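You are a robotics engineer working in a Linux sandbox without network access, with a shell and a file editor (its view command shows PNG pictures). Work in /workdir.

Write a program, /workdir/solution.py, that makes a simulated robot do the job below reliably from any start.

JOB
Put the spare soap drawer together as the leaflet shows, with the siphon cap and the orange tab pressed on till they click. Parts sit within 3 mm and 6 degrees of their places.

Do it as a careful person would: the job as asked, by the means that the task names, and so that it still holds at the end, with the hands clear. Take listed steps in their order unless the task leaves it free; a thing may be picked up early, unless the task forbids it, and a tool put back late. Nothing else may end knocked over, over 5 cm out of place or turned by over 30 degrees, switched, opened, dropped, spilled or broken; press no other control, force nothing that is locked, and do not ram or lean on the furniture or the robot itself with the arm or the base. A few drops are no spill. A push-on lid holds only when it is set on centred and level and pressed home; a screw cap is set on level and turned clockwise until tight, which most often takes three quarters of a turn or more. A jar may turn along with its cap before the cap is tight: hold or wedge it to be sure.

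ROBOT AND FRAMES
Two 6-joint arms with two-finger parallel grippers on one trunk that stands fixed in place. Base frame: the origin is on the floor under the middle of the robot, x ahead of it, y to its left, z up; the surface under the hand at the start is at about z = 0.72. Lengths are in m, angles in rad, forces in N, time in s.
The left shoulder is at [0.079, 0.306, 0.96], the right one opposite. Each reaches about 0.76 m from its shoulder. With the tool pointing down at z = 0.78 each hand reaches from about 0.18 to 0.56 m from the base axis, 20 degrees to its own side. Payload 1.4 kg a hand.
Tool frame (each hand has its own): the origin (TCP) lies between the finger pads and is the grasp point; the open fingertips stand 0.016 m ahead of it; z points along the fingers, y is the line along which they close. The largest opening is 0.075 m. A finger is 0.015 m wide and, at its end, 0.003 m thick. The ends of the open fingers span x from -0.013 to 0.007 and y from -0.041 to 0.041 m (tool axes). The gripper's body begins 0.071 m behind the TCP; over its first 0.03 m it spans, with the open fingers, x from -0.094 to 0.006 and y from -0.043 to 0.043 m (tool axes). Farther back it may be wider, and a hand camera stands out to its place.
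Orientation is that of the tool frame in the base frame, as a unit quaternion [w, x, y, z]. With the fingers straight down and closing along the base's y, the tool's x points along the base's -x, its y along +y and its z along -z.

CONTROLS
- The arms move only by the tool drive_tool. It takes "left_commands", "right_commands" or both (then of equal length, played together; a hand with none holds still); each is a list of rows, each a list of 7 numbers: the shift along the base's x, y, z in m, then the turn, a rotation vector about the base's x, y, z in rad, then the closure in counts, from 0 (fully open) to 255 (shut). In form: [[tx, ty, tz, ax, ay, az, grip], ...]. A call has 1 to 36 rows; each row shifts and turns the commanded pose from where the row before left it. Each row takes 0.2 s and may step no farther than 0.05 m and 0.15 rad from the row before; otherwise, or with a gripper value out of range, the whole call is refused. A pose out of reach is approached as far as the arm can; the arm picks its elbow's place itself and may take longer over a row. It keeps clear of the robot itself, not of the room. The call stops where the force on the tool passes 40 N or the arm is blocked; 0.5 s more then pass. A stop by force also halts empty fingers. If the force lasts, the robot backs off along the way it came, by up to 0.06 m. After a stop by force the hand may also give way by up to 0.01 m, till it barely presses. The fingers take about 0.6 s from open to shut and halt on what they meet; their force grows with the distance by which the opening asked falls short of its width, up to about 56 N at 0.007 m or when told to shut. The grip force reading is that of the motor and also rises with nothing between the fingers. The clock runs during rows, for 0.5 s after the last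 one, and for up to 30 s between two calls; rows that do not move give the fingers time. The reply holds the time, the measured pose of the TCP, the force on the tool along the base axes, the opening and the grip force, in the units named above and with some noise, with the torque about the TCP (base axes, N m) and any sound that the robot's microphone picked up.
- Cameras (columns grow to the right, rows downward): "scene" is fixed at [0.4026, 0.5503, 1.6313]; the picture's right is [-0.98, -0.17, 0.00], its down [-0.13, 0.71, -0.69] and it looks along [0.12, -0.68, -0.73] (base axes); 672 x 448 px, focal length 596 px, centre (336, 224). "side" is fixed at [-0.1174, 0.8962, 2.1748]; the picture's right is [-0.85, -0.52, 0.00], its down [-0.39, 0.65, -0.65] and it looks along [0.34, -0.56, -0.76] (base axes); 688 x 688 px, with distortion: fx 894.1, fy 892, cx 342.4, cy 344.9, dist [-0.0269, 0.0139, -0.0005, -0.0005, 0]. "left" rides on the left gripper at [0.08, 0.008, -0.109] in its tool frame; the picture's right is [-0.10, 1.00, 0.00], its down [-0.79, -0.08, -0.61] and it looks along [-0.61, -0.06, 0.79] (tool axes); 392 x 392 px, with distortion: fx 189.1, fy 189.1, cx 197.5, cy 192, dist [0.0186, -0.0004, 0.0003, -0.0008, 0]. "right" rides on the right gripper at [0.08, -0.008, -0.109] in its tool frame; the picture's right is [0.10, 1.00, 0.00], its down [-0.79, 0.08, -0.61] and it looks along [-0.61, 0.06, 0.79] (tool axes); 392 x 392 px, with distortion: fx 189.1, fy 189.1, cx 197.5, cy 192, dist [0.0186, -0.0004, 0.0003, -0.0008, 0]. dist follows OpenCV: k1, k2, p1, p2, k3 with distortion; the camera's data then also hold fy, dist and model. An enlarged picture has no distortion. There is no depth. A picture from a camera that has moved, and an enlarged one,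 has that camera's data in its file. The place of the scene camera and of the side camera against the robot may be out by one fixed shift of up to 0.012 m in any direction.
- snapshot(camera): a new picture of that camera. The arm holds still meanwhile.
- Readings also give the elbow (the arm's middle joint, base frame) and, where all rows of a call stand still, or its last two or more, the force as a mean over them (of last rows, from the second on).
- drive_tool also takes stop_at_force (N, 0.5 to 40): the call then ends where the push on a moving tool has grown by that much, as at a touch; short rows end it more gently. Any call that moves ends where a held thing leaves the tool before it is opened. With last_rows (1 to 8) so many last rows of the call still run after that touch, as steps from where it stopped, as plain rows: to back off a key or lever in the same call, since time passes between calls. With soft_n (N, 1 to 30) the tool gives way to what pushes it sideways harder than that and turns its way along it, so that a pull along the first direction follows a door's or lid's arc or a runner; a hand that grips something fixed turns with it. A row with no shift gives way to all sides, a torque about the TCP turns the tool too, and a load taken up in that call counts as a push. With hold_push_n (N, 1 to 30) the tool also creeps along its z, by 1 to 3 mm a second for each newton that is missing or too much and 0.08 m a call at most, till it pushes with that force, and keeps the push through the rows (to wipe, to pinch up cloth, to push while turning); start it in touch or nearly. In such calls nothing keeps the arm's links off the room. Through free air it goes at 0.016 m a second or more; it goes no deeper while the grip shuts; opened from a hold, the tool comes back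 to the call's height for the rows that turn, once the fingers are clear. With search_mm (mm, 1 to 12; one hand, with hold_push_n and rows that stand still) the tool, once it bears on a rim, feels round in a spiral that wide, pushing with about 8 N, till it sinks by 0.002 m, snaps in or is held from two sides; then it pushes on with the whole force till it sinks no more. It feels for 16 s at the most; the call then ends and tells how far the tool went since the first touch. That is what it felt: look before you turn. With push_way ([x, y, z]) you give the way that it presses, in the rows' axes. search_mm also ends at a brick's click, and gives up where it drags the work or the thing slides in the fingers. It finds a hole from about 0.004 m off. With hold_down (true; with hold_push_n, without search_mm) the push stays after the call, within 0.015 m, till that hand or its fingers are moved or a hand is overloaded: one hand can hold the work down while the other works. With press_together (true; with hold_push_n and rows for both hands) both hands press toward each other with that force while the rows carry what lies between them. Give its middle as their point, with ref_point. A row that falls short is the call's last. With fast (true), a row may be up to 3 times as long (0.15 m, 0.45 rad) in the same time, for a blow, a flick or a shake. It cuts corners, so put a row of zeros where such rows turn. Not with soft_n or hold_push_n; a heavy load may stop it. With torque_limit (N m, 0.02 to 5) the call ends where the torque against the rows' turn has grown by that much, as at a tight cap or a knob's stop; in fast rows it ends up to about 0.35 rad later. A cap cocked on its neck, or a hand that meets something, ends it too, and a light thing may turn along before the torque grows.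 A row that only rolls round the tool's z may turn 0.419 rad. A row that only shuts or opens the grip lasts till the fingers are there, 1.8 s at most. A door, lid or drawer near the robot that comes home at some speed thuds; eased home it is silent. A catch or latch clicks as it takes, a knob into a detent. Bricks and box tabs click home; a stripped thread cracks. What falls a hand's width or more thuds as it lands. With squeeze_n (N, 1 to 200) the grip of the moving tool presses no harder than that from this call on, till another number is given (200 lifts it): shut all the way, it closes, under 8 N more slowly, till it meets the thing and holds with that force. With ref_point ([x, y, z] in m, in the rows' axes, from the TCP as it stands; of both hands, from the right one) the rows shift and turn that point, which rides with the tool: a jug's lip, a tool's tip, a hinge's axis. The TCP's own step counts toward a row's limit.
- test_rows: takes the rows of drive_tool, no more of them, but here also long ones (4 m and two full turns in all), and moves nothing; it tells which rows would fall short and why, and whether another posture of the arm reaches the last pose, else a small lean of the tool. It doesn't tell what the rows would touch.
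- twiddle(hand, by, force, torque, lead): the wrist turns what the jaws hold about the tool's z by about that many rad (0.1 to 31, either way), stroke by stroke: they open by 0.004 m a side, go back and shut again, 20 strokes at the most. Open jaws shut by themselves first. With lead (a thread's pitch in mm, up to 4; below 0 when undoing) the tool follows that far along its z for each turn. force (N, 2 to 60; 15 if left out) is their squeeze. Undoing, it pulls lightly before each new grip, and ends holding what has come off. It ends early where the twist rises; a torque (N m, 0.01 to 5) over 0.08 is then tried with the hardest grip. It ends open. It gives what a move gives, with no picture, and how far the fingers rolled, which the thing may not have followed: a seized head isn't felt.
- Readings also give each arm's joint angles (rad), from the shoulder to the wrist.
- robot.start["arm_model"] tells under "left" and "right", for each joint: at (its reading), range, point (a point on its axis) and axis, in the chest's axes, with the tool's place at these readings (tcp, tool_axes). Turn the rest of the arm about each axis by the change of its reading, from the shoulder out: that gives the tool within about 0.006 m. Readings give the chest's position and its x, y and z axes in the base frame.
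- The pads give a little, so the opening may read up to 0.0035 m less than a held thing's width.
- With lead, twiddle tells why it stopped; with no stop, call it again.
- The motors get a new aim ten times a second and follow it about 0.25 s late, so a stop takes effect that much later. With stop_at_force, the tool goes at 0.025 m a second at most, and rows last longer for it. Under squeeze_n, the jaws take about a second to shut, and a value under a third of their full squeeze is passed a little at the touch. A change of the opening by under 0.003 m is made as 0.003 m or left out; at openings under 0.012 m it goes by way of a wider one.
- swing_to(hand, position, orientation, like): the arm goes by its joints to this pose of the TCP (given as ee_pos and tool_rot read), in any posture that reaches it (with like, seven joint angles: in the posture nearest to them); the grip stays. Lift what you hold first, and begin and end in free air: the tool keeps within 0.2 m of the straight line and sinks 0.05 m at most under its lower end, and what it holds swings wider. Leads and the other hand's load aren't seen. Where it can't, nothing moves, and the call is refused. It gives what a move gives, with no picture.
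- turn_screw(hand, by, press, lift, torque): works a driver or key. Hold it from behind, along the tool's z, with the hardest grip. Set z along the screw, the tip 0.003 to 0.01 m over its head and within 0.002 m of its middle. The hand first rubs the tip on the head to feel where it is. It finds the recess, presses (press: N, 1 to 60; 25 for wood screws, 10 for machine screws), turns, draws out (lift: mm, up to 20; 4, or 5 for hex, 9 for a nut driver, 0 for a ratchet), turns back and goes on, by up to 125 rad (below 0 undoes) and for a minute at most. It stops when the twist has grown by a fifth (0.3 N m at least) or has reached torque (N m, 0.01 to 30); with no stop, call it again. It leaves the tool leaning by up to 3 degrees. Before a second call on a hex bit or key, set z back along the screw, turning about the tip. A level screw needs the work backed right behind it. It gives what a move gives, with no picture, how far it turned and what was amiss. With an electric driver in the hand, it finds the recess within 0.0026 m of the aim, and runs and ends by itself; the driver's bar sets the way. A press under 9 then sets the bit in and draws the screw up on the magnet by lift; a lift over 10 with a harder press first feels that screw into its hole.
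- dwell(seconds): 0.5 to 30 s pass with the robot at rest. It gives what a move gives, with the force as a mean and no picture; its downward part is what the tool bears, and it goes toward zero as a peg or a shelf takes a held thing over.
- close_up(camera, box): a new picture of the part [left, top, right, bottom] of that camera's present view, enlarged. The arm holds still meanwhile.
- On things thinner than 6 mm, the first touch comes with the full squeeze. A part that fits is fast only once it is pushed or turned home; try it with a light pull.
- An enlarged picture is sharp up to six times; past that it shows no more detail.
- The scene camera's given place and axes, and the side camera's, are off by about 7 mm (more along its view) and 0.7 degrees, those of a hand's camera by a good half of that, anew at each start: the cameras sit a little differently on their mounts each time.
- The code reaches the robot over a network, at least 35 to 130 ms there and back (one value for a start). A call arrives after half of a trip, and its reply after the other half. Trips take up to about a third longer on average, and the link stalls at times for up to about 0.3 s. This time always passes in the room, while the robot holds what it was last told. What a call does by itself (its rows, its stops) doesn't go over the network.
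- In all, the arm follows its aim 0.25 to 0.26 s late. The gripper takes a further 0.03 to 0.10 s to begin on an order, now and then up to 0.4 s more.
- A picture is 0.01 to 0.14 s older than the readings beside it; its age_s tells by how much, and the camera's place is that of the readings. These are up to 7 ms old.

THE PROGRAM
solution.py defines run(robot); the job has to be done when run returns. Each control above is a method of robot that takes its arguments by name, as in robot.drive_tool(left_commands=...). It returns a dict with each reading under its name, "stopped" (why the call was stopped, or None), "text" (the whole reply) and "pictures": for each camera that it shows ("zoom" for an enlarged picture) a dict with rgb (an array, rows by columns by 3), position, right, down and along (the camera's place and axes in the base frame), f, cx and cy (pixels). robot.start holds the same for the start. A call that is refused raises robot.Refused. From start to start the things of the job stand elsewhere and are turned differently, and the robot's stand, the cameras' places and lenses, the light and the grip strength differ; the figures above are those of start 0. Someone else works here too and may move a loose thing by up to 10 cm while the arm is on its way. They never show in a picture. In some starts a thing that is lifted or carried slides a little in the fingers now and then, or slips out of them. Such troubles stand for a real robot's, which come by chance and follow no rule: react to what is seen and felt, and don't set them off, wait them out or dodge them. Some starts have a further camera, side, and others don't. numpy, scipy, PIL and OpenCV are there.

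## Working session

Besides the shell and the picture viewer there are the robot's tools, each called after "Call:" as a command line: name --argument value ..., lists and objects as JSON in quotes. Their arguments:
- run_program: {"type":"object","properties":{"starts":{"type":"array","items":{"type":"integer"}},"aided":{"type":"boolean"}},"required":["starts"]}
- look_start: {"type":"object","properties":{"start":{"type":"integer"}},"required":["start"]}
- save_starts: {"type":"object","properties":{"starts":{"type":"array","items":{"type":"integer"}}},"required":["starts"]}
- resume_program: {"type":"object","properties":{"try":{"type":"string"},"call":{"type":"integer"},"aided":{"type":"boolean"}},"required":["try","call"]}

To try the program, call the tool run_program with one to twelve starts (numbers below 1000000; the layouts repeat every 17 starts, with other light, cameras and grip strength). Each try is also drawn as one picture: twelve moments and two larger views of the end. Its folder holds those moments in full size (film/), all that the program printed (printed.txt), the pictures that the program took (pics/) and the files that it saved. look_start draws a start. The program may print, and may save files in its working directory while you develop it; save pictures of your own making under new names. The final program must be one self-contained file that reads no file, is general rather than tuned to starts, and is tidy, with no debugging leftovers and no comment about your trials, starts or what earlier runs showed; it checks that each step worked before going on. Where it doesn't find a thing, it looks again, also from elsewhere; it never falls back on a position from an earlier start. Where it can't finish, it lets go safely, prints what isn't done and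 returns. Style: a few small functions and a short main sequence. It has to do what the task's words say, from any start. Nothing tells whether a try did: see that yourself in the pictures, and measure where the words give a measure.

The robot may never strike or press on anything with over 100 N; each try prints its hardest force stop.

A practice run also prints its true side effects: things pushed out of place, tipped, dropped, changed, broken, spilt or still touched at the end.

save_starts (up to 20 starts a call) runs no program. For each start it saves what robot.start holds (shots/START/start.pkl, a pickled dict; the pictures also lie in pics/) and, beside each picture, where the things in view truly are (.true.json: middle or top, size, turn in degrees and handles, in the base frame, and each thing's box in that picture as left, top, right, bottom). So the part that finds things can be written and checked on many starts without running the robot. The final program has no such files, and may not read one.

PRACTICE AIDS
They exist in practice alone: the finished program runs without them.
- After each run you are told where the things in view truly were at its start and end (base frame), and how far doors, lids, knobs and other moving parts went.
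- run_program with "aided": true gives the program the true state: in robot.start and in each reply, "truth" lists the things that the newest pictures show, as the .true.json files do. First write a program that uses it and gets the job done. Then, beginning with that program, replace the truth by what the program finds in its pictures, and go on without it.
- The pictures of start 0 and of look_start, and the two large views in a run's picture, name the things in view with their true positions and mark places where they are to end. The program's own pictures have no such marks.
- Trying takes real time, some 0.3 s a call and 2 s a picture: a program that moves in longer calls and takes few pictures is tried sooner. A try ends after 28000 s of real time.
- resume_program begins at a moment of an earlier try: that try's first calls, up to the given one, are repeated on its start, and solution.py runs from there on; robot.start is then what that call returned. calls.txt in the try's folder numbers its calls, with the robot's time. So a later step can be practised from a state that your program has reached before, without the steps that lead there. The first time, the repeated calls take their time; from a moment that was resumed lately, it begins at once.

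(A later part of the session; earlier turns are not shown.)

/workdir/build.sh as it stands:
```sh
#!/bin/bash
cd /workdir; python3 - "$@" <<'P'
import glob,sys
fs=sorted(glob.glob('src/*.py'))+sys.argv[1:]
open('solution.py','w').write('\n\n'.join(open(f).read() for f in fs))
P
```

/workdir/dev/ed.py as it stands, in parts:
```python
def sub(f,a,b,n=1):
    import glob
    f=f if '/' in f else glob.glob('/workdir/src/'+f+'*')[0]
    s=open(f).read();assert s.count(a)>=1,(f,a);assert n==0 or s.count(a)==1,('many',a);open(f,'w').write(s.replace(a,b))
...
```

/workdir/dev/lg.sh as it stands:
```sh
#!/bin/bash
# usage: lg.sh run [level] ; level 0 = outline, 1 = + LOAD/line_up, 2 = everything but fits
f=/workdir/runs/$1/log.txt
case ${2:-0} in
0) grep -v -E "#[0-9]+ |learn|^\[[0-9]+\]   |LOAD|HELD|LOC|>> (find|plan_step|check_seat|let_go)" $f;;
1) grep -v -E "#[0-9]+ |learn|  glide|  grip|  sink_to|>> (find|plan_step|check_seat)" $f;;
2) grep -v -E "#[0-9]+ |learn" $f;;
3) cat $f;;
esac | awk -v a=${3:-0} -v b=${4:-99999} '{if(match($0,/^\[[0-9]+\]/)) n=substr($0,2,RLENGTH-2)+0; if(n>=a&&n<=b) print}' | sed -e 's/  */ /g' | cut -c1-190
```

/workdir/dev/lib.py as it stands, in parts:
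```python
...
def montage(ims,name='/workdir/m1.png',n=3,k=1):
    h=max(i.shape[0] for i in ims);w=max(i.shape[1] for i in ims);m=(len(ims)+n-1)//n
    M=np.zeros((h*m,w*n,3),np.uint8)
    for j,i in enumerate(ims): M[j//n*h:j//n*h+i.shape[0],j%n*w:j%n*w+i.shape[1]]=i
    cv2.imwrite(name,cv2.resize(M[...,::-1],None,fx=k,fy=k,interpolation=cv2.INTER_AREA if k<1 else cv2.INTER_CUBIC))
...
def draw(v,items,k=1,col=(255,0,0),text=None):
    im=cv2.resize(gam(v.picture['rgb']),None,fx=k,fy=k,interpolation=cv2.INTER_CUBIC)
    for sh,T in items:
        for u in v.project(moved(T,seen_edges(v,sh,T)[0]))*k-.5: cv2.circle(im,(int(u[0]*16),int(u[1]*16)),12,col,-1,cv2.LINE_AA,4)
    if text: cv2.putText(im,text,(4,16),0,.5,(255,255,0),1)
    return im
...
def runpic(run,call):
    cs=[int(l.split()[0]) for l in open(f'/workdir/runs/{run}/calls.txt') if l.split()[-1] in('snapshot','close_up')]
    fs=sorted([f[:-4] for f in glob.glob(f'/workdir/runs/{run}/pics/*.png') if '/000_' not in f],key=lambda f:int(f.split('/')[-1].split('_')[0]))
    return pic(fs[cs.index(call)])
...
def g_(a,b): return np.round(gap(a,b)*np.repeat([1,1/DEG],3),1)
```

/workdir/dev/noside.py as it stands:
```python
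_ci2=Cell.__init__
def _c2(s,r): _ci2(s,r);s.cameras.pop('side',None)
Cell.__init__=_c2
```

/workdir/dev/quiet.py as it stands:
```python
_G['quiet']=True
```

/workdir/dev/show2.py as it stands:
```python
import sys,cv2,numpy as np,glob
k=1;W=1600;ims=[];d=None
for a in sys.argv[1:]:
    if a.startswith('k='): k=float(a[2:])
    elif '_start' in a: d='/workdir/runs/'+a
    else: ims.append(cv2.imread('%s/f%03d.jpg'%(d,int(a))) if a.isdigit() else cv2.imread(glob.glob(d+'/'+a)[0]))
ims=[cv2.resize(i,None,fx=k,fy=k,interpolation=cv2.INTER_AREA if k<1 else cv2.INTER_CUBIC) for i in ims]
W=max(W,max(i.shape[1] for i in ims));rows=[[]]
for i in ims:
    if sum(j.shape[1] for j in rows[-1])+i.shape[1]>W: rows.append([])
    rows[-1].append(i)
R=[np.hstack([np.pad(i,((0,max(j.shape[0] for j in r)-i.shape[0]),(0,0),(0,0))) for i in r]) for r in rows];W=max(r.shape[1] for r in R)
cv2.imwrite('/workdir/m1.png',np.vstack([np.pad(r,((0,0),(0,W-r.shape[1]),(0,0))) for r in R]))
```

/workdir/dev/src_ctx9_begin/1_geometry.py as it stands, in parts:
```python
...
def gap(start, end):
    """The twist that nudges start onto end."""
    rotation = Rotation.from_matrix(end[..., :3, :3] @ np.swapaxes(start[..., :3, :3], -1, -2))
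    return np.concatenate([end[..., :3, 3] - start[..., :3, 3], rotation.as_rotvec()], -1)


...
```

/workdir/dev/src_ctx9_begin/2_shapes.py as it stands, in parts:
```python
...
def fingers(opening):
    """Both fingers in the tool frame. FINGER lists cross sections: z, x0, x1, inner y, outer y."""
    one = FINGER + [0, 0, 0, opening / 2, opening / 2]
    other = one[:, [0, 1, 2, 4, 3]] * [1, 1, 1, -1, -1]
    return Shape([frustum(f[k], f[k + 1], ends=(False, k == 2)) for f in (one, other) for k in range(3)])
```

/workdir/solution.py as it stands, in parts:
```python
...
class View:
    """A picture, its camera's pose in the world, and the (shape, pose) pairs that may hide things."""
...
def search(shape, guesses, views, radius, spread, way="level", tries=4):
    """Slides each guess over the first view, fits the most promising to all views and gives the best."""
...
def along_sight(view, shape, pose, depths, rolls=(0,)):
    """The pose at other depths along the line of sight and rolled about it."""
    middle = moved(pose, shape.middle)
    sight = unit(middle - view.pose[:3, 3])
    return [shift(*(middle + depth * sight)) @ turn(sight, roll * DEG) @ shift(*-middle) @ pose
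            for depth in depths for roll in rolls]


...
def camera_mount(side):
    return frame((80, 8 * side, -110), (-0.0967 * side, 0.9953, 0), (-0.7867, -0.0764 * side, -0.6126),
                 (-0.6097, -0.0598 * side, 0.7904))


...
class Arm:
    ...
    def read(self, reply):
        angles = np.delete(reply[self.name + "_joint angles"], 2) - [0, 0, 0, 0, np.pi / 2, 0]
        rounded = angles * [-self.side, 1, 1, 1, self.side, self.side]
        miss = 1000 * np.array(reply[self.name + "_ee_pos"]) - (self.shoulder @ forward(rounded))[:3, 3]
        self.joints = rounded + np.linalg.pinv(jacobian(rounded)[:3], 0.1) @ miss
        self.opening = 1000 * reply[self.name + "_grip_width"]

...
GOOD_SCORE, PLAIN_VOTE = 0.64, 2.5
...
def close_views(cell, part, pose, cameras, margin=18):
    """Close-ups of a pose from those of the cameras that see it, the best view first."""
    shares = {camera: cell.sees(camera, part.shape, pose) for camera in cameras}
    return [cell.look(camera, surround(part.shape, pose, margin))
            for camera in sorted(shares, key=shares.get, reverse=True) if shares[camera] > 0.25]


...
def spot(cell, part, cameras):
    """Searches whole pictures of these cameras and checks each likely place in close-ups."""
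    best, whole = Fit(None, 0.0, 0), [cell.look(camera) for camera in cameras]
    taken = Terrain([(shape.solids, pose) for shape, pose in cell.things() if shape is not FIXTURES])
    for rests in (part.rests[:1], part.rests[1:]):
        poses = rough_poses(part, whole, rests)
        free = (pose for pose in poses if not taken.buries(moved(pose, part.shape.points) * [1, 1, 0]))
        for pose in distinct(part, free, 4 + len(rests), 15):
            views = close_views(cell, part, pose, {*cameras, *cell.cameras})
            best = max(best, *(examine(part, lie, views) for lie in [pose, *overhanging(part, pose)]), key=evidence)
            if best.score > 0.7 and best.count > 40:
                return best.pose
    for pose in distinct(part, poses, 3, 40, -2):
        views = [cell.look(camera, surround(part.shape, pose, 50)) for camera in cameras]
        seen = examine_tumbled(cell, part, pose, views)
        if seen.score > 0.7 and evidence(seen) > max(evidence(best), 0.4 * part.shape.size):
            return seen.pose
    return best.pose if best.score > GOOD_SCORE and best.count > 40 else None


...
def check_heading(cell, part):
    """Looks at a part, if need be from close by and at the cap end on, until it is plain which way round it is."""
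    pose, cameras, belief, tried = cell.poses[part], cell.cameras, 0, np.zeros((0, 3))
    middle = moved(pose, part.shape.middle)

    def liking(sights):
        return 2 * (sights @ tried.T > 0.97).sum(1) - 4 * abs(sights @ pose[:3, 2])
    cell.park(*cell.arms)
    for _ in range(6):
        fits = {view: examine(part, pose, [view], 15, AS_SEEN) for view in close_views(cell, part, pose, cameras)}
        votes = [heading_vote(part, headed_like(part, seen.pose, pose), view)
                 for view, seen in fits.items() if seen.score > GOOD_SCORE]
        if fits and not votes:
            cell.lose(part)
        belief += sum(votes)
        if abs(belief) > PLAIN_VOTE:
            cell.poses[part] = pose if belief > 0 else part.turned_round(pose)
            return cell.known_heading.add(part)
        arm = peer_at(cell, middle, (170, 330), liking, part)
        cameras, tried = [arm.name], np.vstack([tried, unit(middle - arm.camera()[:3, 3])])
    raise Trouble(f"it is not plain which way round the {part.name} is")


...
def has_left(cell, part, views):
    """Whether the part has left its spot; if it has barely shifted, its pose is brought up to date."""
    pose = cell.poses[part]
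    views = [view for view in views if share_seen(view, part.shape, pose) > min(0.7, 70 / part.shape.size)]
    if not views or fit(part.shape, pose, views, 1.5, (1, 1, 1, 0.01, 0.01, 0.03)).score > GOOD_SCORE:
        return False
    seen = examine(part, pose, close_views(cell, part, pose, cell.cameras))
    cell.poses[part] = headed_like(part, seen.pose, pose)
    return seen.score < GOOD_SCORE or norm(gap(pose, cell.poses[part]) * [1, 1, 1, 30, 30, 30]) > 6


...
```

```bash
cd /workdir && dev/lg.sh 036_start73 3 494 590 | grep -v "has_left fit \(body\|panel\)\|  glide\|  grip\|sink_to" | cut -c1-120; dev/lg.sh 036_start73 3 758 787 | grep -v "tumbled" | cut -c1-120 | head -20
```

```text
[494] #410 has_left fit tab 0.78 107 [-0.2 0.1 0.1 -0. -0. 0.1]
[494] >> plan_step tab
[494] << plan_step right tilt 32 w 38.0 cost 8.3 [ 168.11 -103.89 0. ] q [0.15 1.18 0.92 0.65 0.48 0.84]
[494] >> take
[498] grip calls 1 54.0 ->54.0
[499] #414 sight search tab 0.83 107 [-1.1 0. -0.2 0. -0.2 4.2]
[500] glide calls 1 by [ 0.5 -0.2 -49.8] miss [ 0.2 1.5 2.5 0.2 0.3 -0.1]
[501] #415 sight search tab 0.81 107 [ 0.2 -0.9 -0.6 -0. -0.2 3.8]
[502] glide calls 1 by [ -0.1 -2.5 -26. ] miss [-0.8 0.2 0.9 0.1 0.4 -0.1]
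[503] glide calls 1 by [ 0.8 -0.2 -7.9] miss [-0.4 -1.3 -1.1 -0.3 0.3 0.1]
[504] #416 sight search tab 0.50 105 [ 3.5 5.3 1. 0.1 -0. -2.7]
Trying again: the tab is not where it was.
[504] ADV tab t=2206
[506] >> find tab
[507] glide calls 1 by [ 0. 0. 80.] miss [ 0.2 0.4 1.7 0.1 -0. 0. ]
[512] #419 examine search tab 0.82 213 [-0.2 -0.9 0.6 0.5 0.3 19.1]
[516] #420 examine search tab 0.71 214 [ 0.8 -0.3 6.5 0.6 0.4 5.1]
[516] << find tab [ 133.63 -145.53 13.49] err [ 0.22 -65.47 6.49] -0.3
[516] >> plan_step tab
[516] << plan_step right tilt 48 w 28.0 cost 6.5 None q [ 0.31 0.82 1.81 -0.25 -0.47 -0.58]
[516] >> take
[520] #422 has_left fit tab 0.35 112 [-0.7 -0.3 -0.6 0. -0. -0.5]
[522] #423 examine search tab 0.64 162 [-6.9 -0.4 0.3 -0.4 -0.5 13.8]
[522] >> find tab
[527] #425 examine search tab 0.82 213 [-0.2 -0.9 0.6 0.5 0.4 19.1]
[531] #426 examine search tab 0.62 231 [-0.6 -0.3 -0.9 0.3 0.7 5.2]
[533] #427 examine search tab 0.70 192 [ -0.7 -0.7 5.6 -0.3 -1.2 -10.5]
[533] #428 examine search tab 0.70 192 [ -0.7 -0.7 5.6 -0.3 -1.2 -10.5]
[533] << find tab [ 133.68 -145.54 12.59] err [ 0.27 -65.48 5.59] 179.7
Trying again: something was moved meanwhile.
[533] ADV tab t=2286
[535] #430 has_left fit tab 0.92 114 [ 0.2 -0. -0.1 -0. 0. -0.1]
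[535] >> plan_step tab
[535] << plan_step right tilt 15 w 28.0 cost 13.3 [ 276.41 -161.01 14. ] q [ 0.22 1.05 1.13 0.7 -0.14 -0.64]
[535] >> take
[539] #433 has_left fit tab 0.46 229 [-0.2 0.3 -0.6 0. 0. -0.1]
[541] #434 examine search tab 0.70 230 [ -1.8 1.3 -5.9 0.8 2. -13.8]
[541] #435 examine search tab 0.70 230 [ -1.8 1.3 -5.9 0.8 2. -13.8]
[541] >> find tab
[546] #437 examine search tab 0.82 213 [-0.2 -0.9 0.6 0.5 0.3 19.1]
[550] #438 examine search tab 0.73 231 [-0.7 0.4 5.7 1. 0.8 19.1]
[550] << find tab [ 133.31 -145.33 12.67] err [ -0.1 -65.27 5.67] -0.2
Trying again: something was moved meanwhile.
[550] ADV tab t=2339
[552] #440 has_left fit tab 0.88 107 [-0.1 0.2 0.1 -0. -0. 0. ]
[552] >> plan_step tab
[552] << plan_step right tilt 48 w 28.0 cost 6.5 None q [ 0.31 0.82 1.82 -0.26 -0.46 -0.58]
[552] >> take
[556] #443 has_left fit tab 0.40 111 [-0.8 -0. -0.6 0. -0. -0.5]
[558] #444 examine search tab 0.79 169 [-1.5 1.1 -5.1 -0.4 -0.8 14. ]
[559] grip calls 1 44.0 ->44.1
[560] #446 sight search tab 0.91 107 [ 0.7 -0.3 -0.8 -0.2 -0.3 3.8]
[561] glide calls 1 by [ -2.2 2.4 -50.6] miss [-0. -1.8 -1. -0.3 -0.6 -0.1]
[562] #447 sight search tab 0.87 93 [ 1.6 0.2 -0.4 -0. -0.1 4. ]
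[563] glide calls 1 by [ 1.6 2. -22.3] miss [ 1.9 -1.9 -1.6 -0.4 -0.3 -0.5]
[564] glide calls 1 by [-1.9 1.9 -5.4] miss [ 0.4 0.7 3.2 0.2 -0.3 -0.1]
[568] #448 sight search tab 0.85 68 [-2.8 0.3 -1.1 -0.2 0.2 6.1]
[569] glide calls 1 by [-2.8 0.3 3.3] miss [ 1. -0. -1.7 -0.1 -0.4 -0.5]
[570] glide calls 1 by [-1. 0. -5.3] miss [ 1.2 2. 3.9 0.4 -0.3 -0.2]
[574] #449 sight search tab 0.83 68 [-0.6 -0. -0. -0.1 0.2 4.4]
[575] glide calls 1 by [-1.9 -2.8 3.3] miss [ 0.8 1.2 -1.9 0.2 -0.3 -0.3]
[576] glide calls 1 by [-0.9 -1.1 -5.1] miss [ 1.2 1. 4.5 0.5 -0.3 -0.3]
[580] #450 sight search tab 0.83 68 [-0.4 0.2 0. -0. 0.1 4.3]
[581] glide calls 1 by [-1.2 -1.3 3. ] miss [ 0.3 1.5 1. 0.5 -0.2 0. ]
[582] glide calls 1 by [-0.3 -1.4 -8. ] miss [ 0.7 1.3 4.9 0.3 -0. 0. ]
[586] #451 sight search tab 0.82 71 [-0. -0.2 -0.2 -0.1 0.2 4.3]
Trying again: the fingers do not get round the tab.
[586] ADV tab t=2461
[588] >> plan_step tab
[588] << plan_step right tilt 15 w 28.0 cost 7.9 [ 181.36 -117.55 0. ] q [ 0.21 1.05 1.15 0.66 -0.12 -0.64]
[588] >> take
[589] glide calls 1 by [ 0. 0. 75.] miss [ 0.9 -1.9 -3.6 -0.6 -0.1 0. ]
[758] #547 examine search panel 0.90 343 [-0.5 -0.5 3.9 -0.5 0.5 3.7]
[758] #548 examine search panel 0.54 416 [ -6.4 -18.4 13.9 -7.3 -3.1 3.8]
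[758] #549 examine search panel 0.81 329 [1.1 0.9 0.3 0. 0.4 3.9]
[758] #550 examine search panel 0.45 539 [ 8.5 -15.4 7. -2.4 -0.7 4.1]
[758] >> plan_step panel
[758] << plan_step left tilt 66 w 14.0 cost 3.2 None q [ 0.07 0.89 1.71 -0.45 -0.81 -0.43]
[758] >> take
[761] #551 has_left fit body 0.84 2369 [ 0. 0.1 -0. 0. -0. 0.1]
[761] #552 has_left fit panel 0.87 329 [ 0.4 1.1 -0. 0.2 0.2 0.2]
[762] grip calls 1 30.0 ->31.5
[763] #553 sight search panel 0.87 132 [-0.6 -0.7 -0.3 -0. 0.1 3.7]
[764] glide calls 1 by [ -1.4 -4.6 -40.7] miss [ 0.6 0.5 2.2 0.8 0.1 -0. ]
[765] #554 sight search panel 0.65 162 [ 2.4 1.7 -0.5 0.1 -0. 5.1]
[766] glide calls 1 by [ 1.8 1. -25.8] miss [ 1. 0.3 3. 0.1 -0. -0.1]
[767] glide calls 1 by [ -0.9 -0.2 -10. ] miss [ 0.3 0.7 0.8 0.3 -0.1 0. ]
[767] sink_to calls 0 by -0.8 short 0.8
[768] #555 sight search panel 0.74 225 [-5.3 5. 0.7 0.2 -0.1 8.1]
[769] glide calls 1 by [-5. 3.8 6.9] miss [ 1.5 -0.7 -3.2 -0.3 -0.2 -0.1]
[770] glide calls 1 by [-1.5 0.7 -3.8] miss [ 0.6 -0.5 0.1 0. -0.1 0. ]
[770] sink_to calls 0 by -0.1 short 0.1
```

```bash
cd /workdir && python3 dev/show2.py 036_start73 416 420 449 541 543 553 554 555 556 k=0.75
```

```text
(no output)
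```

View /workdir/m1.png

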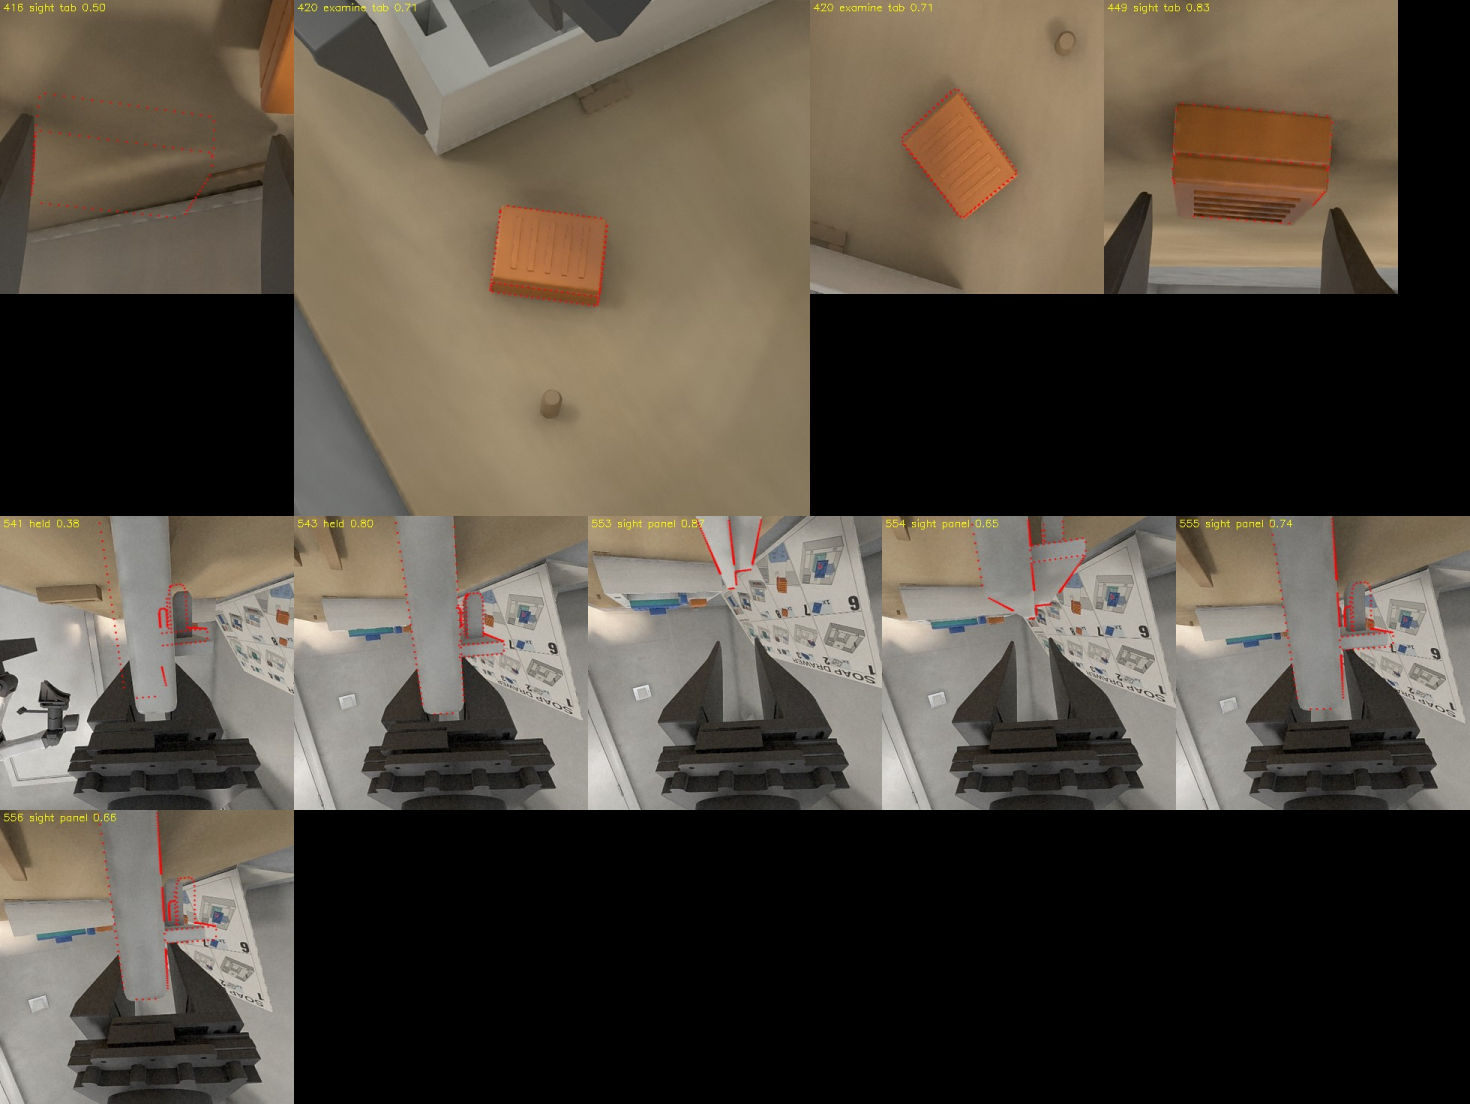

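```bash
cd /workdir && python3 - <<'P'
exec(open('dev/ed.py').read())
sub('7','close_views(cell, part, pose, {*cameras, *cell.cameras})','close_views(cell, part, pose, cameras)')
sub('7','''    return seen.score < GOOD_SCORE or norm(gap(pose, cell.poses[part]) * [1, 1, 1, 30, 30, 30]) > 6''','''    change = norm(gap(pose, cell.poses[part]) * [1, 1, 1, 30, 30, 30])
    return change > 12 or seen.score < (0.75 if change > 6 else GOOD_SCORE)''')
P
./build.sh; python3 -c "import solution"; awk 'length>120{print FILENAME": "FNR}' solution.py; wc -l solution.py; cat src/1_geometry.py | head -32
```

```text
1964 solution.py
"""Puts the spare soap drawer together: gate, sieve, cup, siphon cap, grid, tab, front panel.

Lengths are in mm and poses are 4x4 matrices. The world frame is that of the drawer body
as first seen: origin under its middle, x to its right, y towards its back, z up.
"""
from collections import namedtuple
from contextlib import suppress
from dataclasses import dataclass
from functools import lru_cache

import cv2
import numpy as np
from numpy.lib.stride_tricks import sliding_window_view
from numpy.linalg import inv, norm
from scipy.optimize import least_squares
from scipy.spatial.transform import Rotation

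X, Y, Z = AXES = np.eye(3)
DEG = np.pi / 180
BOARD_TOP = 729.0


class Trouble(Exception):
    """A step did not work out."""


class Stopped(Trouble):
    """The robot ended a move because the arm met something."""


# ---------------------------------------------------------------- poses
```

Call:
run_program --starts '[102,103,104,105,106,107,108,109,117,118]'

```text
start 102: the program ran to its end; ended at 1435 s after 659 calls; force stops 0; side effects: none; picture: runs/037_start102/film.png
truly, at the start (base frame, m): liquid gate middle [0.496, 0.041, 0.759], turned -13.0 degrees; powder sieve middle [0.622, 0.008, 0.76], turned -51.0 degrees; softener cup middle [0.536, -0.501, 0.757], turned -158.0 degrees; softener grid middle [0.398, -0.499, 0.74], turned 130.0 degrees; drawer front panel middle [0.671, 0.129, 0.763], turned 162.0 degrees; siphon cap middle [0.548, -0.398, 0.737], turned 24.0 degrees; release tab middle [0.505, -0.331, 0.736], turned -41.0 degrees
truly, at the end (base frame, m): liquid gate middle [0.644, -0.166, 0.763], turned -103.0 degrees; powder sieve middle [0.666, -0.279, 0.764], turned -103.0 degrees; softener cup middle [0.583, -0.211, 0.761], turned -103.0 degrees; softener grid middle [0.582, -0.211, 0.795], turned 77.0 degrees; drawer front panel middle [0.523, -0.19, 0.765], turned -103.0 degrees; siphon cap middle [0.598, -0.214, 0.762], turned -84.0 degrees; release tab middle [0.673, -0.23, 0.786], turned -103.0 degrees; soap drawer board middle [0.555, -0.198, 0.732], turned -103.0 degrees
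Trying again: the grid is not where it was.
Trying again: the part slipped out of the fingers.
Trying again: the part slipped out of the fingers.

start 103: the program ran to its end; ended at 1829 s after 838 calls; force stops 0; side effects: none; picture: runs/037_start103/film.png
truly, at the start (base frame, m): liquid gate middle [0.495, 0.229, 0.759], turned 5.0 degrees; powder sieve middle [0.592, 0.152, 0.76], turned -20.0 degrees; softener cup middle [0.523, -0.101, 0.757], turned -70.0 degrees; softener grid middle [0.544, -0.372, 0.74], turned -125.0 degrees; drawer front panel middle [0.479, 0.118, 0.763], turned -69.0 degrees; siphon cap middle [0.446, -0.013, 0.733], turned 133.0 degrees; release tab middle [0.508, -0.282, 0.736], turned -140.0 degrees; soap drawer board middle [0.625, 0.02, 0.732], turned -85.0 degrees; soap drawer body middle [0.685, 0.026, 0.758], turned -85.0 degrees
truly, at the end (base frame, m): liquid gate middle [0.691, 0.077, 0.764], turned 94.0 degrees; powder sieve middle [0.745, -0.025, 0.765], turned -86.0 degrees; softener cup middle [0.646, 0.017, 0.762], turned -86.0 degrees; softener grid middle [0.646, 0.017, 0.796], turned -86.0 degrees; drawer front panel middle [0.581, 0.019, 0.767], turned -86.0 degrees; release tab middle [0.737, 0.024, 0.786], turned -86.0 degrees
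Trying again: the part slipped out of the fingers.
Trying again: the tab has swung in the fingers.

start 104: the program ran to its end; ended at 1332 s after 605 calls; force stops 0; side effects: none; picture: runs/037_start104/film.png
truly, at the start (base frame, m): liquid gate middle [0.456, 0.194, 0.759], turned -11.0 degrees; powder sieve middle [0.656, 0.25, 0.76], turned 99.0 degrees; softener cup middle [0.528, -0.262, 0.757], turned -5.0 degrees; softener grid middle [0.38, -0.42, 0.74], turned -88.0 degrees; drawer front panel middle [0.616, 0.077, 0.763], turned -176.0 degrees; siphon cap middle [0.467, -0.193, 0.737], turned 63.0 degrees; release tab middle [0.335, -0.158, 0.736], turned 93.0 degrees; soap drawer board middle [0.521, -0.043, 0.732], turned -101.0 degrees; soap drawer body middle [0.58, -0.055, 0.758], turned -101.0 degrees
truly, at the end (base frame, m): liquid gate middle [0.609, -0.01, 0.763], turned -101.0 degrees; powder sieve middle [0.635, -0.122, 0.764], turned 79.0 degrees; softener cup middle [0.549, -0.056, 0.761], turned -101.0 degrees; softener grid middle [0.549, -0.056, 0.795], turned -101.0 degrees; drawer front panel middle [0.489, -0.037, 0.765], turned -101.0 degrees; release tab middle [0.639, -0.073, 0.786], turned 79.0 degrees
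Trying again: the part slipped out of the fingers.

start 105: the program ran to its end; ended at 1267 s after 543 calls; force stops 0; side effects: none; picture: runs/037_start105/film.png
truly, at the start (base frame, m): liquid gate middle [0.339, 0.218, 0.759], turned 3.0 degrees; powder sieve middle [0.275, 0.325, 0.76], turned -174.0 degrees; softener cup middle [0.429, -0.156, 0.757], turned 32.0 degrees; softener grid middle [0.323, -0.337, 0.736], turned 96.0 degrees; drawer front panel middle [0.471, 0.258, 0.763], turned 78.0 degrees; siphon cap middle [0.44, -0.368, 0.737], turned 20.0 degrees; release tab middle [0.33, -0.089, 0.736], turned 159.0 degrees; soap drawer board middle [0.46, 0.004, 0.732], turned -87.0 degrees; soap drawer body middle [0.52, 0.007, 0.758], turned -87.0 degrees
truly, at the end (base frame, m): liquid gate middle [0.538, 0.058, 0.763], turned -87.0 degrees; powder sieve middle [0.589, -0.046, 0.764], turned -87.0 degrees; softener cup middle [0.49, -0.001, 0.761], turned -87.0 degrees; softener grid middle [0.49, -0.002, 0.795], turned 93.0 degrees; drawer front panel middle [0.427, 0.003, 0.765], turned -87.0 degrees; release tab middle [0.582, 0.003, 0.786], turned -87.0 degrees

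start 106: the program ran to its end; ended at 1273 s after 594 calls; force stops 0; side effects: none; picture: runs/037_start106/film.png
truly, at the start (base frame, m): liquid gate middle [0.347, 0.318, 0.759], turned 9.0 degrees; powder sieve middle [0.295, 0.393, 0.76], turned -63.0 degrees; softener cup middle [0.554, -0.282, 0.757], turned -163.0 degrees; softener grid middle [0.438, -0.281, 0.74], turned 136.0 degrees; drawer front panel middle [0.525, 0.363, 0.763], turned 82.0 degrees; siphon cap middle [0.594, -0.164, 0.737], turned -7.0 degrees; release tab middle [0.537, -0.031, 0.736], turned 36.0 degrees; soap drawer board middle [0.489, 0.117, 0.732], turned -81.0 degrees; soap drawer body middle [0.548, 0.126, 0.758], turned -81.0 degrees
truly, at the end (base frame, m): liquid gate middle [0.56, 0.178, 0.763], turned -81.0 degrees; powder sieve middle [0.621, 0.08, 0.764], turned 99.0 degrees; softener cup middle [0.519, 0.115, 0.761], turned -81.0 degrees; softener grid middle [0.519, 0.114, 0.795], turned 99.0 degrees; drawer front panel middle [0.455, 0.111, 0.765], turned -81.0 degrees; siphon cap middle [0.535, 0.117, 0.762], turned 163.0 degrees; release tab middle [0.61, 0.128, 0.786], turned 99.0 degrees; soap drawer board middle [0.489, 0.117, 0.732], turned -81.0 degrees; soap drawer body middle [0.548, 0.125, 0.758], turned -81.0 degrees

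start 107: the program ran to its end; ended at 1655 s after 763 calls; force stops 0; side effects: none; picture: runs/037_start107/film.png
truly, at the start (base frame, m): liquid gate middle [0.459, 0.148, 0.759], turned 13.0 degrees; powder sieve middle [0.506, 0.03, 0.76], turned -54.0 degrees; softener cup middle [0.454, -0.052, 0.757], turned -169.0 degrees; softener grid middle [0.541, -0.409, 0.74], turned 154.0 degrees; drawer front panel middle [0.541, 0.238, 0.763], turned -77.0 degrees; siphon cap middle [0.744, -0.268, 0.737], turned 51.0 degrees; release tab middle [0.617, -0.16, 0.736], turned 64.0 degrees; soap drawer board middle [0.615, -0.043, 0.732], turned -77.0 degrees
truly, at the end (base frame, m): liquid gate middle [0.672, 0.022, 0.764], turned 103.0 degrees; powder sieve middle [0.742, -0.069, 0.765], turned -77.0 degrees; softener cup middle [0.637, -0.043, 0.762], turned -77.0 degrees; softener grid middle [0.638, -0.043, 0.796], turned 103.0 degrees; drawer front panel middle [0.573, -0.052, 0.767], turned -77.0 degrees; siphon cap middle [0.652, -0.04, 0.763], turned 167.0 degrees; release tab middle [0.726, -0.022, 0.786], turned -77.0 degrees

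start 108: the program ran to its end; ended at 158 s after 40 calls; force stops 0; side effects: none; picture: runs/037_start108/film.png
truly, at the start (base frame, m): liquid gate middle [0.387, 0.181, 0.759], turned -7.0 degrees; powder sieve middle [0.539, 0.091, 0.76], turned -51.0 degrees; softener cup middle [0.43, -0.404, 0.757], turned -36.0 degrees; softener grid middle [0.262, -0.397, 0.74], turned -174.0 degrees; drawer front panel middle [0.566, 0.231, 0.763], turned 102.0 degrees; siphon cap middle [0.374, -0.14, 0.737], turned -40.0 degrees; release tab middle [0.287, -0.07, 0.734], turned 66.0 degrees; soap drawer board middle [0.468, -0.052, 0.732], turned -97.0 degrees; soap drawer body middle [0.528, -0.059, 0.758], turned -97.0 degrees
truly, at the end (base frame, m): liquid gate middle [0.387, 0.181, 0.759], turned -7.0 degrees; powder sieve middle [0.539, 0.091, 0.76], turned -51.0 degrees; softener cup middle [0.43, -0.404, 0.757], turned -36.0 degrees; softener grid middle [0.262, -0.397, 0.74], turned -174.0 degrees; drawer front panel middle [0.566, 0.231, 0.763], turned 102.0 degrees; siphon cap middle [0.374, -0.14, 0.737], turned -40.0 degrees; release tab middle [0.287, -0.07, 0.734], turned 66.0 degrees; soap drawer board middle [0.468, -0.052, 0.732], turned -97.0 degrees
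Stopped: the left hand's camera does not make out the drawer body. Not done: gate, sieve, cup, cap, grid, tab, panel

start 109: the program ran to its end; ended at 1285 s after 593 calls; force stops 0; side effects: none; picture: runs/037_start109/film.png
truly, at the start (base frame, m): liquid gate middle [0.413, 0.263, 0.759], turned 9.0 degrees; powder sieve middle [0.452, 0.143, 0.76], turned 84.0 degrees; softener cup middle [0.522, -0.299, 0.757], turned -148.0 degrees; softener grid middle [0.438, -0.06, 0.74], turned -142.0 degrees; drawer front panel middle [0.584, 0.273, 0.763], turned -106.0 degrees; siphon cap middle [0.466, 0.034, 0.737], turned -160.0 degrees; release tab middle [0.593, -0.191, 0.736], turned 52.0 degrees; soap drawer board middle [0.557, 0.064, 0.732], turned -81.0 degrees; soap drawer body middle [0.617, 0.074, 0.758], turned -81.0 degrees
truly, at the end (base frame, m): liquid gate middle [0.617, 0.126, 0.764], turned 99.0 degrees; powder sieve middle [0.68, 0.03, 0.765], turned 99.0 degrees; softener cup middle [0.578, 0.063, 0.762], turned -81.0 degrees; softener grid middle [0.578, 0.063, 0.796], turned -80.0 degrees; drawer front panel middle [0.514, 0.059, 0.767], turned -81.0 degrees; release tab middle [0.668, 0.078, 0.786], turned 99.0 degrees
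Trying again: something was moved meanwhile.

start 117: the program ran to its end; ended at 937 s after 448 calls; force stops 0; side effects: none; picture: runs/037_start117/film.png
truly, at the start (base frame, m): liquid gate middle [0.308, 0.25, 0.759], turned 12.0 degrees; powder sieve middle [0.347, 0.425, 0.76], turned 23.0 degrees; softener cup middle [0.387, -0.076, 0.757], turned 8.0 degrees; softener grid middle [0.572, -0.168, 0.74], turned -172.0 degrees; drawer front panel middle [0.484, 0.267, 0.763], turned 87.0 degrees; siphon cap middle [0.408, -0.185, 0.737], turned 36.0 degrees; release tab middle [0.509, -0.076, 0.736], turned -75.0 degrees; soap drawer board middle [0.46, 0.057, 0.732], turned -78.0 degrees; soap drawer body middle [0.519, 0.069, 0.758], turned -78.0 degrees
truly, at the end (base frame, m): liquid gate middle [0.528, 0.122, 0.763], turned -78.0 degrees; powder sieve middle [0.594, 0.028, 0.764], turned -78.0 degrees; softener cup middle [0.49, 0.056, 0.761], turned -78.0 degrees; softener grid middle [0.49, 0.056, 0.795], turned 102.0 degrees; drawer front panel middle [0.427, 0.051, 0.765], turned -78.0 degrees; release tab middle [0.58, 0.075, 0.786], turned -78.0 degrees; soap drawer board middle [0.46, 0.057, 0.732], turned -78.0 degrees; soap drawer body middle [0.518, 0.069, 0.758], turned -78.0 degrees

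start 118: the program ran to its end; ended at 1169 s after 481 calls; force stops 0; side effects: none; picture: runs/037_start118/film.png
truly, at the start (base frame, m): liquid gate middle [0.383, 0.27, 0.759], turned -4.0 degrees; powder sieve middle [0.41, 0.351, 0.76], turned -56.0 degrees; softener cup middle [0.502, -0.182, 0.757], turned -17.0 degrees; softener grid middle [0.389, -0.347, 0.737], turned 155.0 degrees; drawer front panel middle [0.435, 0.207, 0.763], turned 173.0 degrees; siphon cap middle [0.393, -0.076, 0.737], turned 5.0 degrees; release tab middle [0.292, -0.062, 0.734], turned 90.0 degrees; soap drawer board middle [0.477, 0.042, 0.732], turned -94.0 degrees; soap drawer body middle [0.537, 0.038, 0.758], turned -94.0 degrees
truly, at the end (base frame, m): liquid gate middle [0.56, 0.086, 0.763], turned -94.0 degrees; powder sieve middle [0.598, -0.023, 0.764], turned -94.0 degrees; softener cup middle [0.506, 0.033, 0.761], turned -94.0 degrees; softener grid middle [0.506, 0.033, 0.795], turned -94.0 degrees; drawer front panel middle [0.443, 0.044, 0.765], turned -94.0 degrees; release tab middle [0.598, 0.027, 0.786], turned 86.0 degrees; soap drawer board middle [0.477, 0.042, 0.732], turned -94.0 degrees
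Trying again: the part slipped out of the fingers.
```

```bash
cd /workdir; for d in runs/037_*; do echo "== $d"; cat $d/printed.txt; done; ls runs/037_start102; head -3 runs/037_start102/calls.txt
```

```text
== runs/037_start102
Trying again: the grid is not where it was.
Trying again: the part slipped out of the fingers.
Trying again: the part slipped out of the fingers.
== runs/037_start103
Trying again: the part slipped out of the fingers.
Trying again: the tab has swung in the fingers.
== runs/037_start104
Trying again: the part slipped out of the fingers.
== runs/037_start105
== runs/037_start106
== runs/037_start107
== runs/037_start108
Stopped: the left hand's camera does not make out the drawer body. Not done: gate, sieve, cup, cap, grid, tab, panel
== runs/037_start109
Trying again: something was moved meanwhile.
== runs/037_start117
== runs/037_start118
Trying again: the part slipped out of the fingers.
calls.txt
film
film.png
pics
printed.txt
solution.py
1 3.4 s drive_tool
2 7.5 s drive_tool
3 7.6 s snapshot
```

```bash
cd /workdir && cp solution.py dev/fallback_037.py; grep -h calibrate_mount runs/03[236]*/log.txt | awk '{print $6}' | sort | uniq -c | tr '\n' ' '; grep -n "FINGER = " -A22 src/2_shapes.py; cat > /tmp/t.py <<'P'
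exec(open('/workdir/dev/lib.py').read())
run='037_start108';ims=[]
cs=[int(l.split()[0]) for l in open(f'runs/{run}/calls.txt') if l.split()[-1] in('snapshot','close_up')];print(cs)
for c in cs[4:12]:
    sh=fingers(75);v=View(runpic(run,c),camera_mount(1))
    s=search(sh,along_sight(v,sh,np.eye(4),range(-18,19,2)),[v],12,(8,8,8,.01,.01,.01),tries=8);print(c,s.score,s.count,g_(np.eye(4),s.pose))
    ims.append(draw(v,[(sh,s.pose)],text='%.2f'%s.score))
montage(ims,n=4)
P
python3 /tmp/t.py
```

```text
      1 0.67       1 0.69       5 0.70       4 0.71       6 0.72       9 0.73      14 0.74       8 0.75       7 0.76       4 0.77       1 0.78 149:FINGER = np.array([(-55, -95, 6.6, 3.4, 25.1), (-40, -54.8, 6.1, 2.7, 19.5),
150-                   (-11.7, -28.7, 6.3, 0.7, 7.3), (15.2, -6, 5.6, 0, 3)])
151-
152-
153-@lru_cache(64)
154-def fingers(opening):
155-    """Both fingers in the tool frame. FINGER lists cross sections: z, x0, x1, inner y, outer y."""
156-    one = FINGER + [0, 0, 0, opening / 2, opening / 2]
157-    other = one[:, [0, 1, 2, 4, 3]] * [1, 1, 1, -1, -1]
158-    return Shape([frustum(f[k], f[k + 1], ends=(False, k == 2)) for f in (one, other) for k in range(3)])
[3, 4, 5, 6, 9, 10, 13, 16, 18, 20, 23, 26, 29, 31, 34, 36, 39]
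9 0.67972213 251 [-1.4  1.5  0.5  0.2 -0.2 -0.1]
10 0.7105793 260 [-1.4  1.4  0.3  0.1 -0.3 -0.2]
13 0.6721437 268 [-1.5  1.4  0.2  0.2 -0.3 -0.1]
16 0.7966069 209 [-1.5  1.4  0.5  0.1 -0.4 -0.1]
18 0.65020037 268 [-1.4  1.5  0.2  0.1 -0.3 -0.2]
20 0.67197144 268 [-1.3  1.5 -0.3  0.1 -0.3 -0.1]
23 0.7036284 268 [-1.4  1.5 -0.1  0.1 -0.2 -0.2]
26 0.6568021 242 [-1.5  1.4  0.3  0.1 -0.4 -0.1]
```

View /workdir/m1.png

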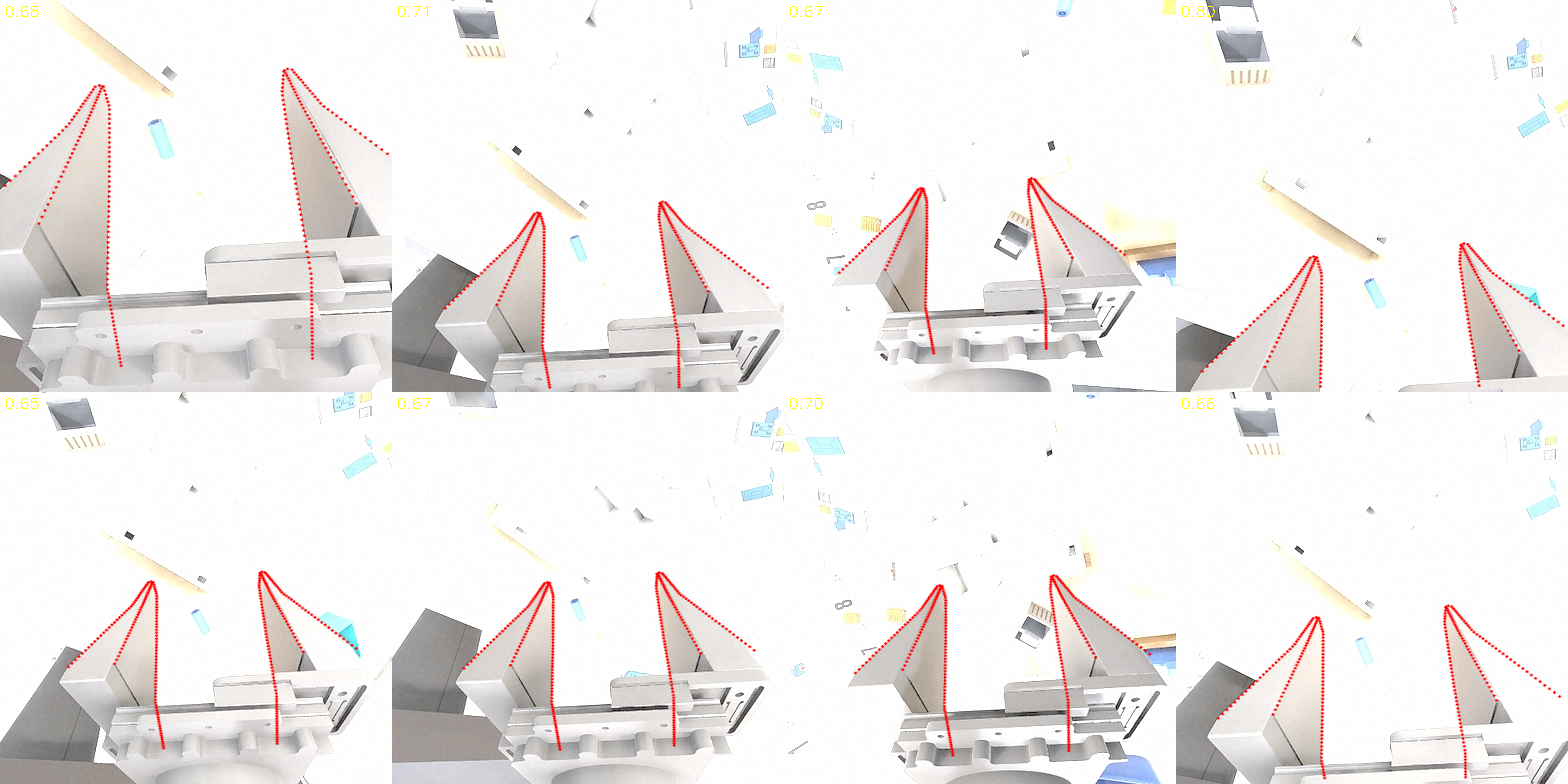

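```bash
cd /workdir && cat > dev/expo.py <<'P'
exec(open('/workdir/dev/lib.py').read())
R={}
for d in glob.glob('shots/*')+glob.glob('runs/03[2367]*'):
    s=int(d.split('start')[-1].split('/')[-1])
    for k in('left','right'):
        im=cv2.imread(f'{d}/pics/000_{k}.png')
        R[s,k]=(np.median(im[335:350,120:280]),im.mean(),d)
o=sorted(R,key=lambda k:-R[k][0]);print(len(o)//2,'starts')
print(' '.join('%d(%d)%s:%d/%d'%(s,s%17,k[0],*R[s,k][:2]) for s,k in o[:40]))
print(np.percentile([v[0] for v in R.values()],[0,10,25,50,75,90]),np.percentile([v[1] for v in R.values()],[0,10,25,50,75,90,100]))
montage([cv2.putText(cv2.imread(f'{R[s,k][2]}/pics/000_{k}.png')[...,::-1].copy(),f'{s}{k}',(5,30),0,1,(255,0,0),2) for s,k in o[:5]+o[60:61]],n=6,k=.6)
P
python3 dev/expo.py
```

```text
82 starts
108(6)l:253/240 87(2)l:70/104 22(5)l:68/95 118(16)l:62/99 1(1)l:61/81 80(12)l:61/93 75(7)l:59/90 5(5)l:56/82 12(12)l:56/86 52(1)r:55/93 82(14)l:54/82 2(2)l:53/94 23(6)l:52/77 81(13)l:52/73 51(0)l:52/87 37(3)r:51/106 123456(2)l:51/79 74(6)l:50/78 14(14)l:49/73 31(14)l:49/68 74(6)r:49/95 56(5)l:49/77 0(0)r:48/85 20011(2)l:48/69 16(16)l:48/87 4(4)l:48/85 76(8)l:48/80 2(2)r:47/100 77777(2)l:47/81 250(12)l:47/95 64(13)l:47/99 79(11)l:47/73 500001(14)l:46/71 59(8)r:46/100 11(11)l:44/70 32(15)l:44/108 37(3)l:44/88 118(16)r:44/93 73(5)l:44/69 107(5)l:44/71
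[16.   23.   29.   36.   43.25 50.7 ] [ 58.23  67.96  72.7   79.32  86.26  93.46 240.19]
```

View /workdir/m1.png

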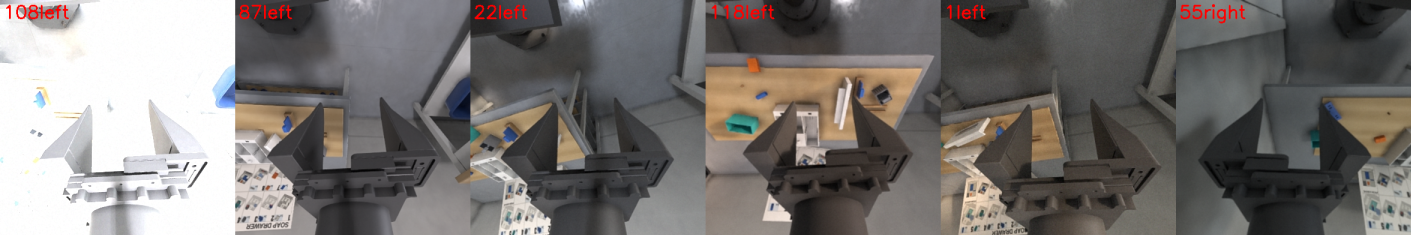

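Call:
save_starts --starts '[108,300,301,302,303,304,305,306,307,308,309,310,311,312,313,314,315,316,317,318]'

```text
shots/108: start.pkl, pics/000_scene.true.json, pics/000_right.true.json, pics/000_left.true.json, pics/000_side.true.json
shots/300: start.pkl, pics/000_scene.true.json, pics/000_right.true.json, pics/000_left.true.json, pics/000_side.true.json
shots/301: start.pkl, pics/000_scene.true.json, pics/000_right.true.json, pics/000_left.true.json, pics/000_side.true.json
shots/302: start.pkl, pics/000_scene.true.json, pics/000_right.true.json, pics/000_left.true.json, pics/000_side.true.json
shots/303: start.pkl, pics/000_scene.true.json, pics/000_right.true.json, pics/000_left.true.json, pics/000_side.true.json
shots/304: start.pkl, pics/000_scene.true.json, pics/000_right.true.json, pics/000_left.true.json, pics/000_side.true.json
shots/305: start.pkl, pics/000_scene.true.json, pics/000_right.true.json, pics/000_left.true.json, pics/000_side.true.json
shots/306: start.pkl, pics/000_scene.true.json, pics/000_right.true.json, pics/000_left.true.json, pics/000_side.true.json
shots/307: start.pkl, pics/000_scene.true.json, pics/000_right.true.json, pics/000_left.true.json, pics/000_side.true.json
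shots/308: start.pkl, pics/000_scene.true.json, pics/000_right.true.json, pics/000_left.true.json, pics/000_side.true.json
shots/309: start.pkl, pics/000_scene.true.json, pics/000_right.true.json, pics/000_left.true.json, pics/000_side.true.json
shots/310: start.pkl, pics/000_scene.true.json, pics/000_right.true.json, pics/000_left.true.json, pics/000_side.true.json
shots/311: start.pkl, pics/000_scene.true.json, pics/000_right.true.json, pics/000_left.true.json, pics/000_side.true.json
shots/312: start.pkl, pics/000_scene.true.json, pics/000_right.true.json, pics/000_left.true.json, pics/000_side.true.json
shots/313: start.pkl, pics/000_scene.true.json, pics/000_right.true.json, pics/000_left.true.json, pics/000_side.true.json
shots/314: start.pkl, pics/000_scene.true.json, pics/000_right.true.json, pics/000_left.true.json, pics/000_side.true.json
shots/315: start.pkl, pics/000_scene.true.json, pics/000_right.true.json, pics/000_left.true.json, pics/000_side.true.json
shots/316: start.pkl, pics/000_scene.true.json, pics/000_right.true.json, pics/000_left.true.json, pics/000_side.true.json
shots/317: start.pkl, pics/000_scene.true.json, pics/000_right.true.json, pics/000_left.true.json, pics/000_side.true.json
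shots/318: start.pkl, pics/000_scene.true.json, pics/000_right.true.json, pics/000_left.true.json, pics/000_side.true.json
```

```bash
cd /workdir && python3 - <<'P'
import cv2,os
for d in ['runs/037_start108']+['shots/%d'%s for s in [108,*range(300,319)]]:
    print(d.split('/')[1],[int(cv2.imread(f'{d}/pics/000_{k}.png').mean()) for k in('scene','side','left','right') if os.path.exists(f'{d}/pics/000_{k}.png')],end='; ')
P
```

```text
037_start108 [77, 88, 240, 76]; 108 [77, 88, 240, 76]; 300 [94, 92, 80, 72]; 301 [91, 90, 86, 76]; 302 [110, 91, 93, 81]; 303 [85, 90, 71, 69]; 304 [98, 80, 74, 78]; 305 [90, 94, 75, 82]; 306 [105, 82, 86, 92]; 307 [82, 85, 76, 70]; 308 [106, 92, 74, 66]; 309 [106, 99, 87, 95]; 310 [103, 94, 89, 79]; 311 [95, 82, 75, 76]; 312 [96, 93, 73, 76]; 313 [91, 97, 95, 82]; 314 [109, 103, 91, 92]; 315 [124, 116, 83, 92]; 316 [111, 108, 110, 88]; 317 [110, 107, 73, 78]; 318 [110, 87, 80, 76]; 
```

```bash
cd /workdir && ./build.sh dev/debug.py dev/quiet.py dev/noside.py; python3 -c "import solution"; rm -rf runs/00* runs/01*; du -sh runs
```

```text
9.6G	runs
```

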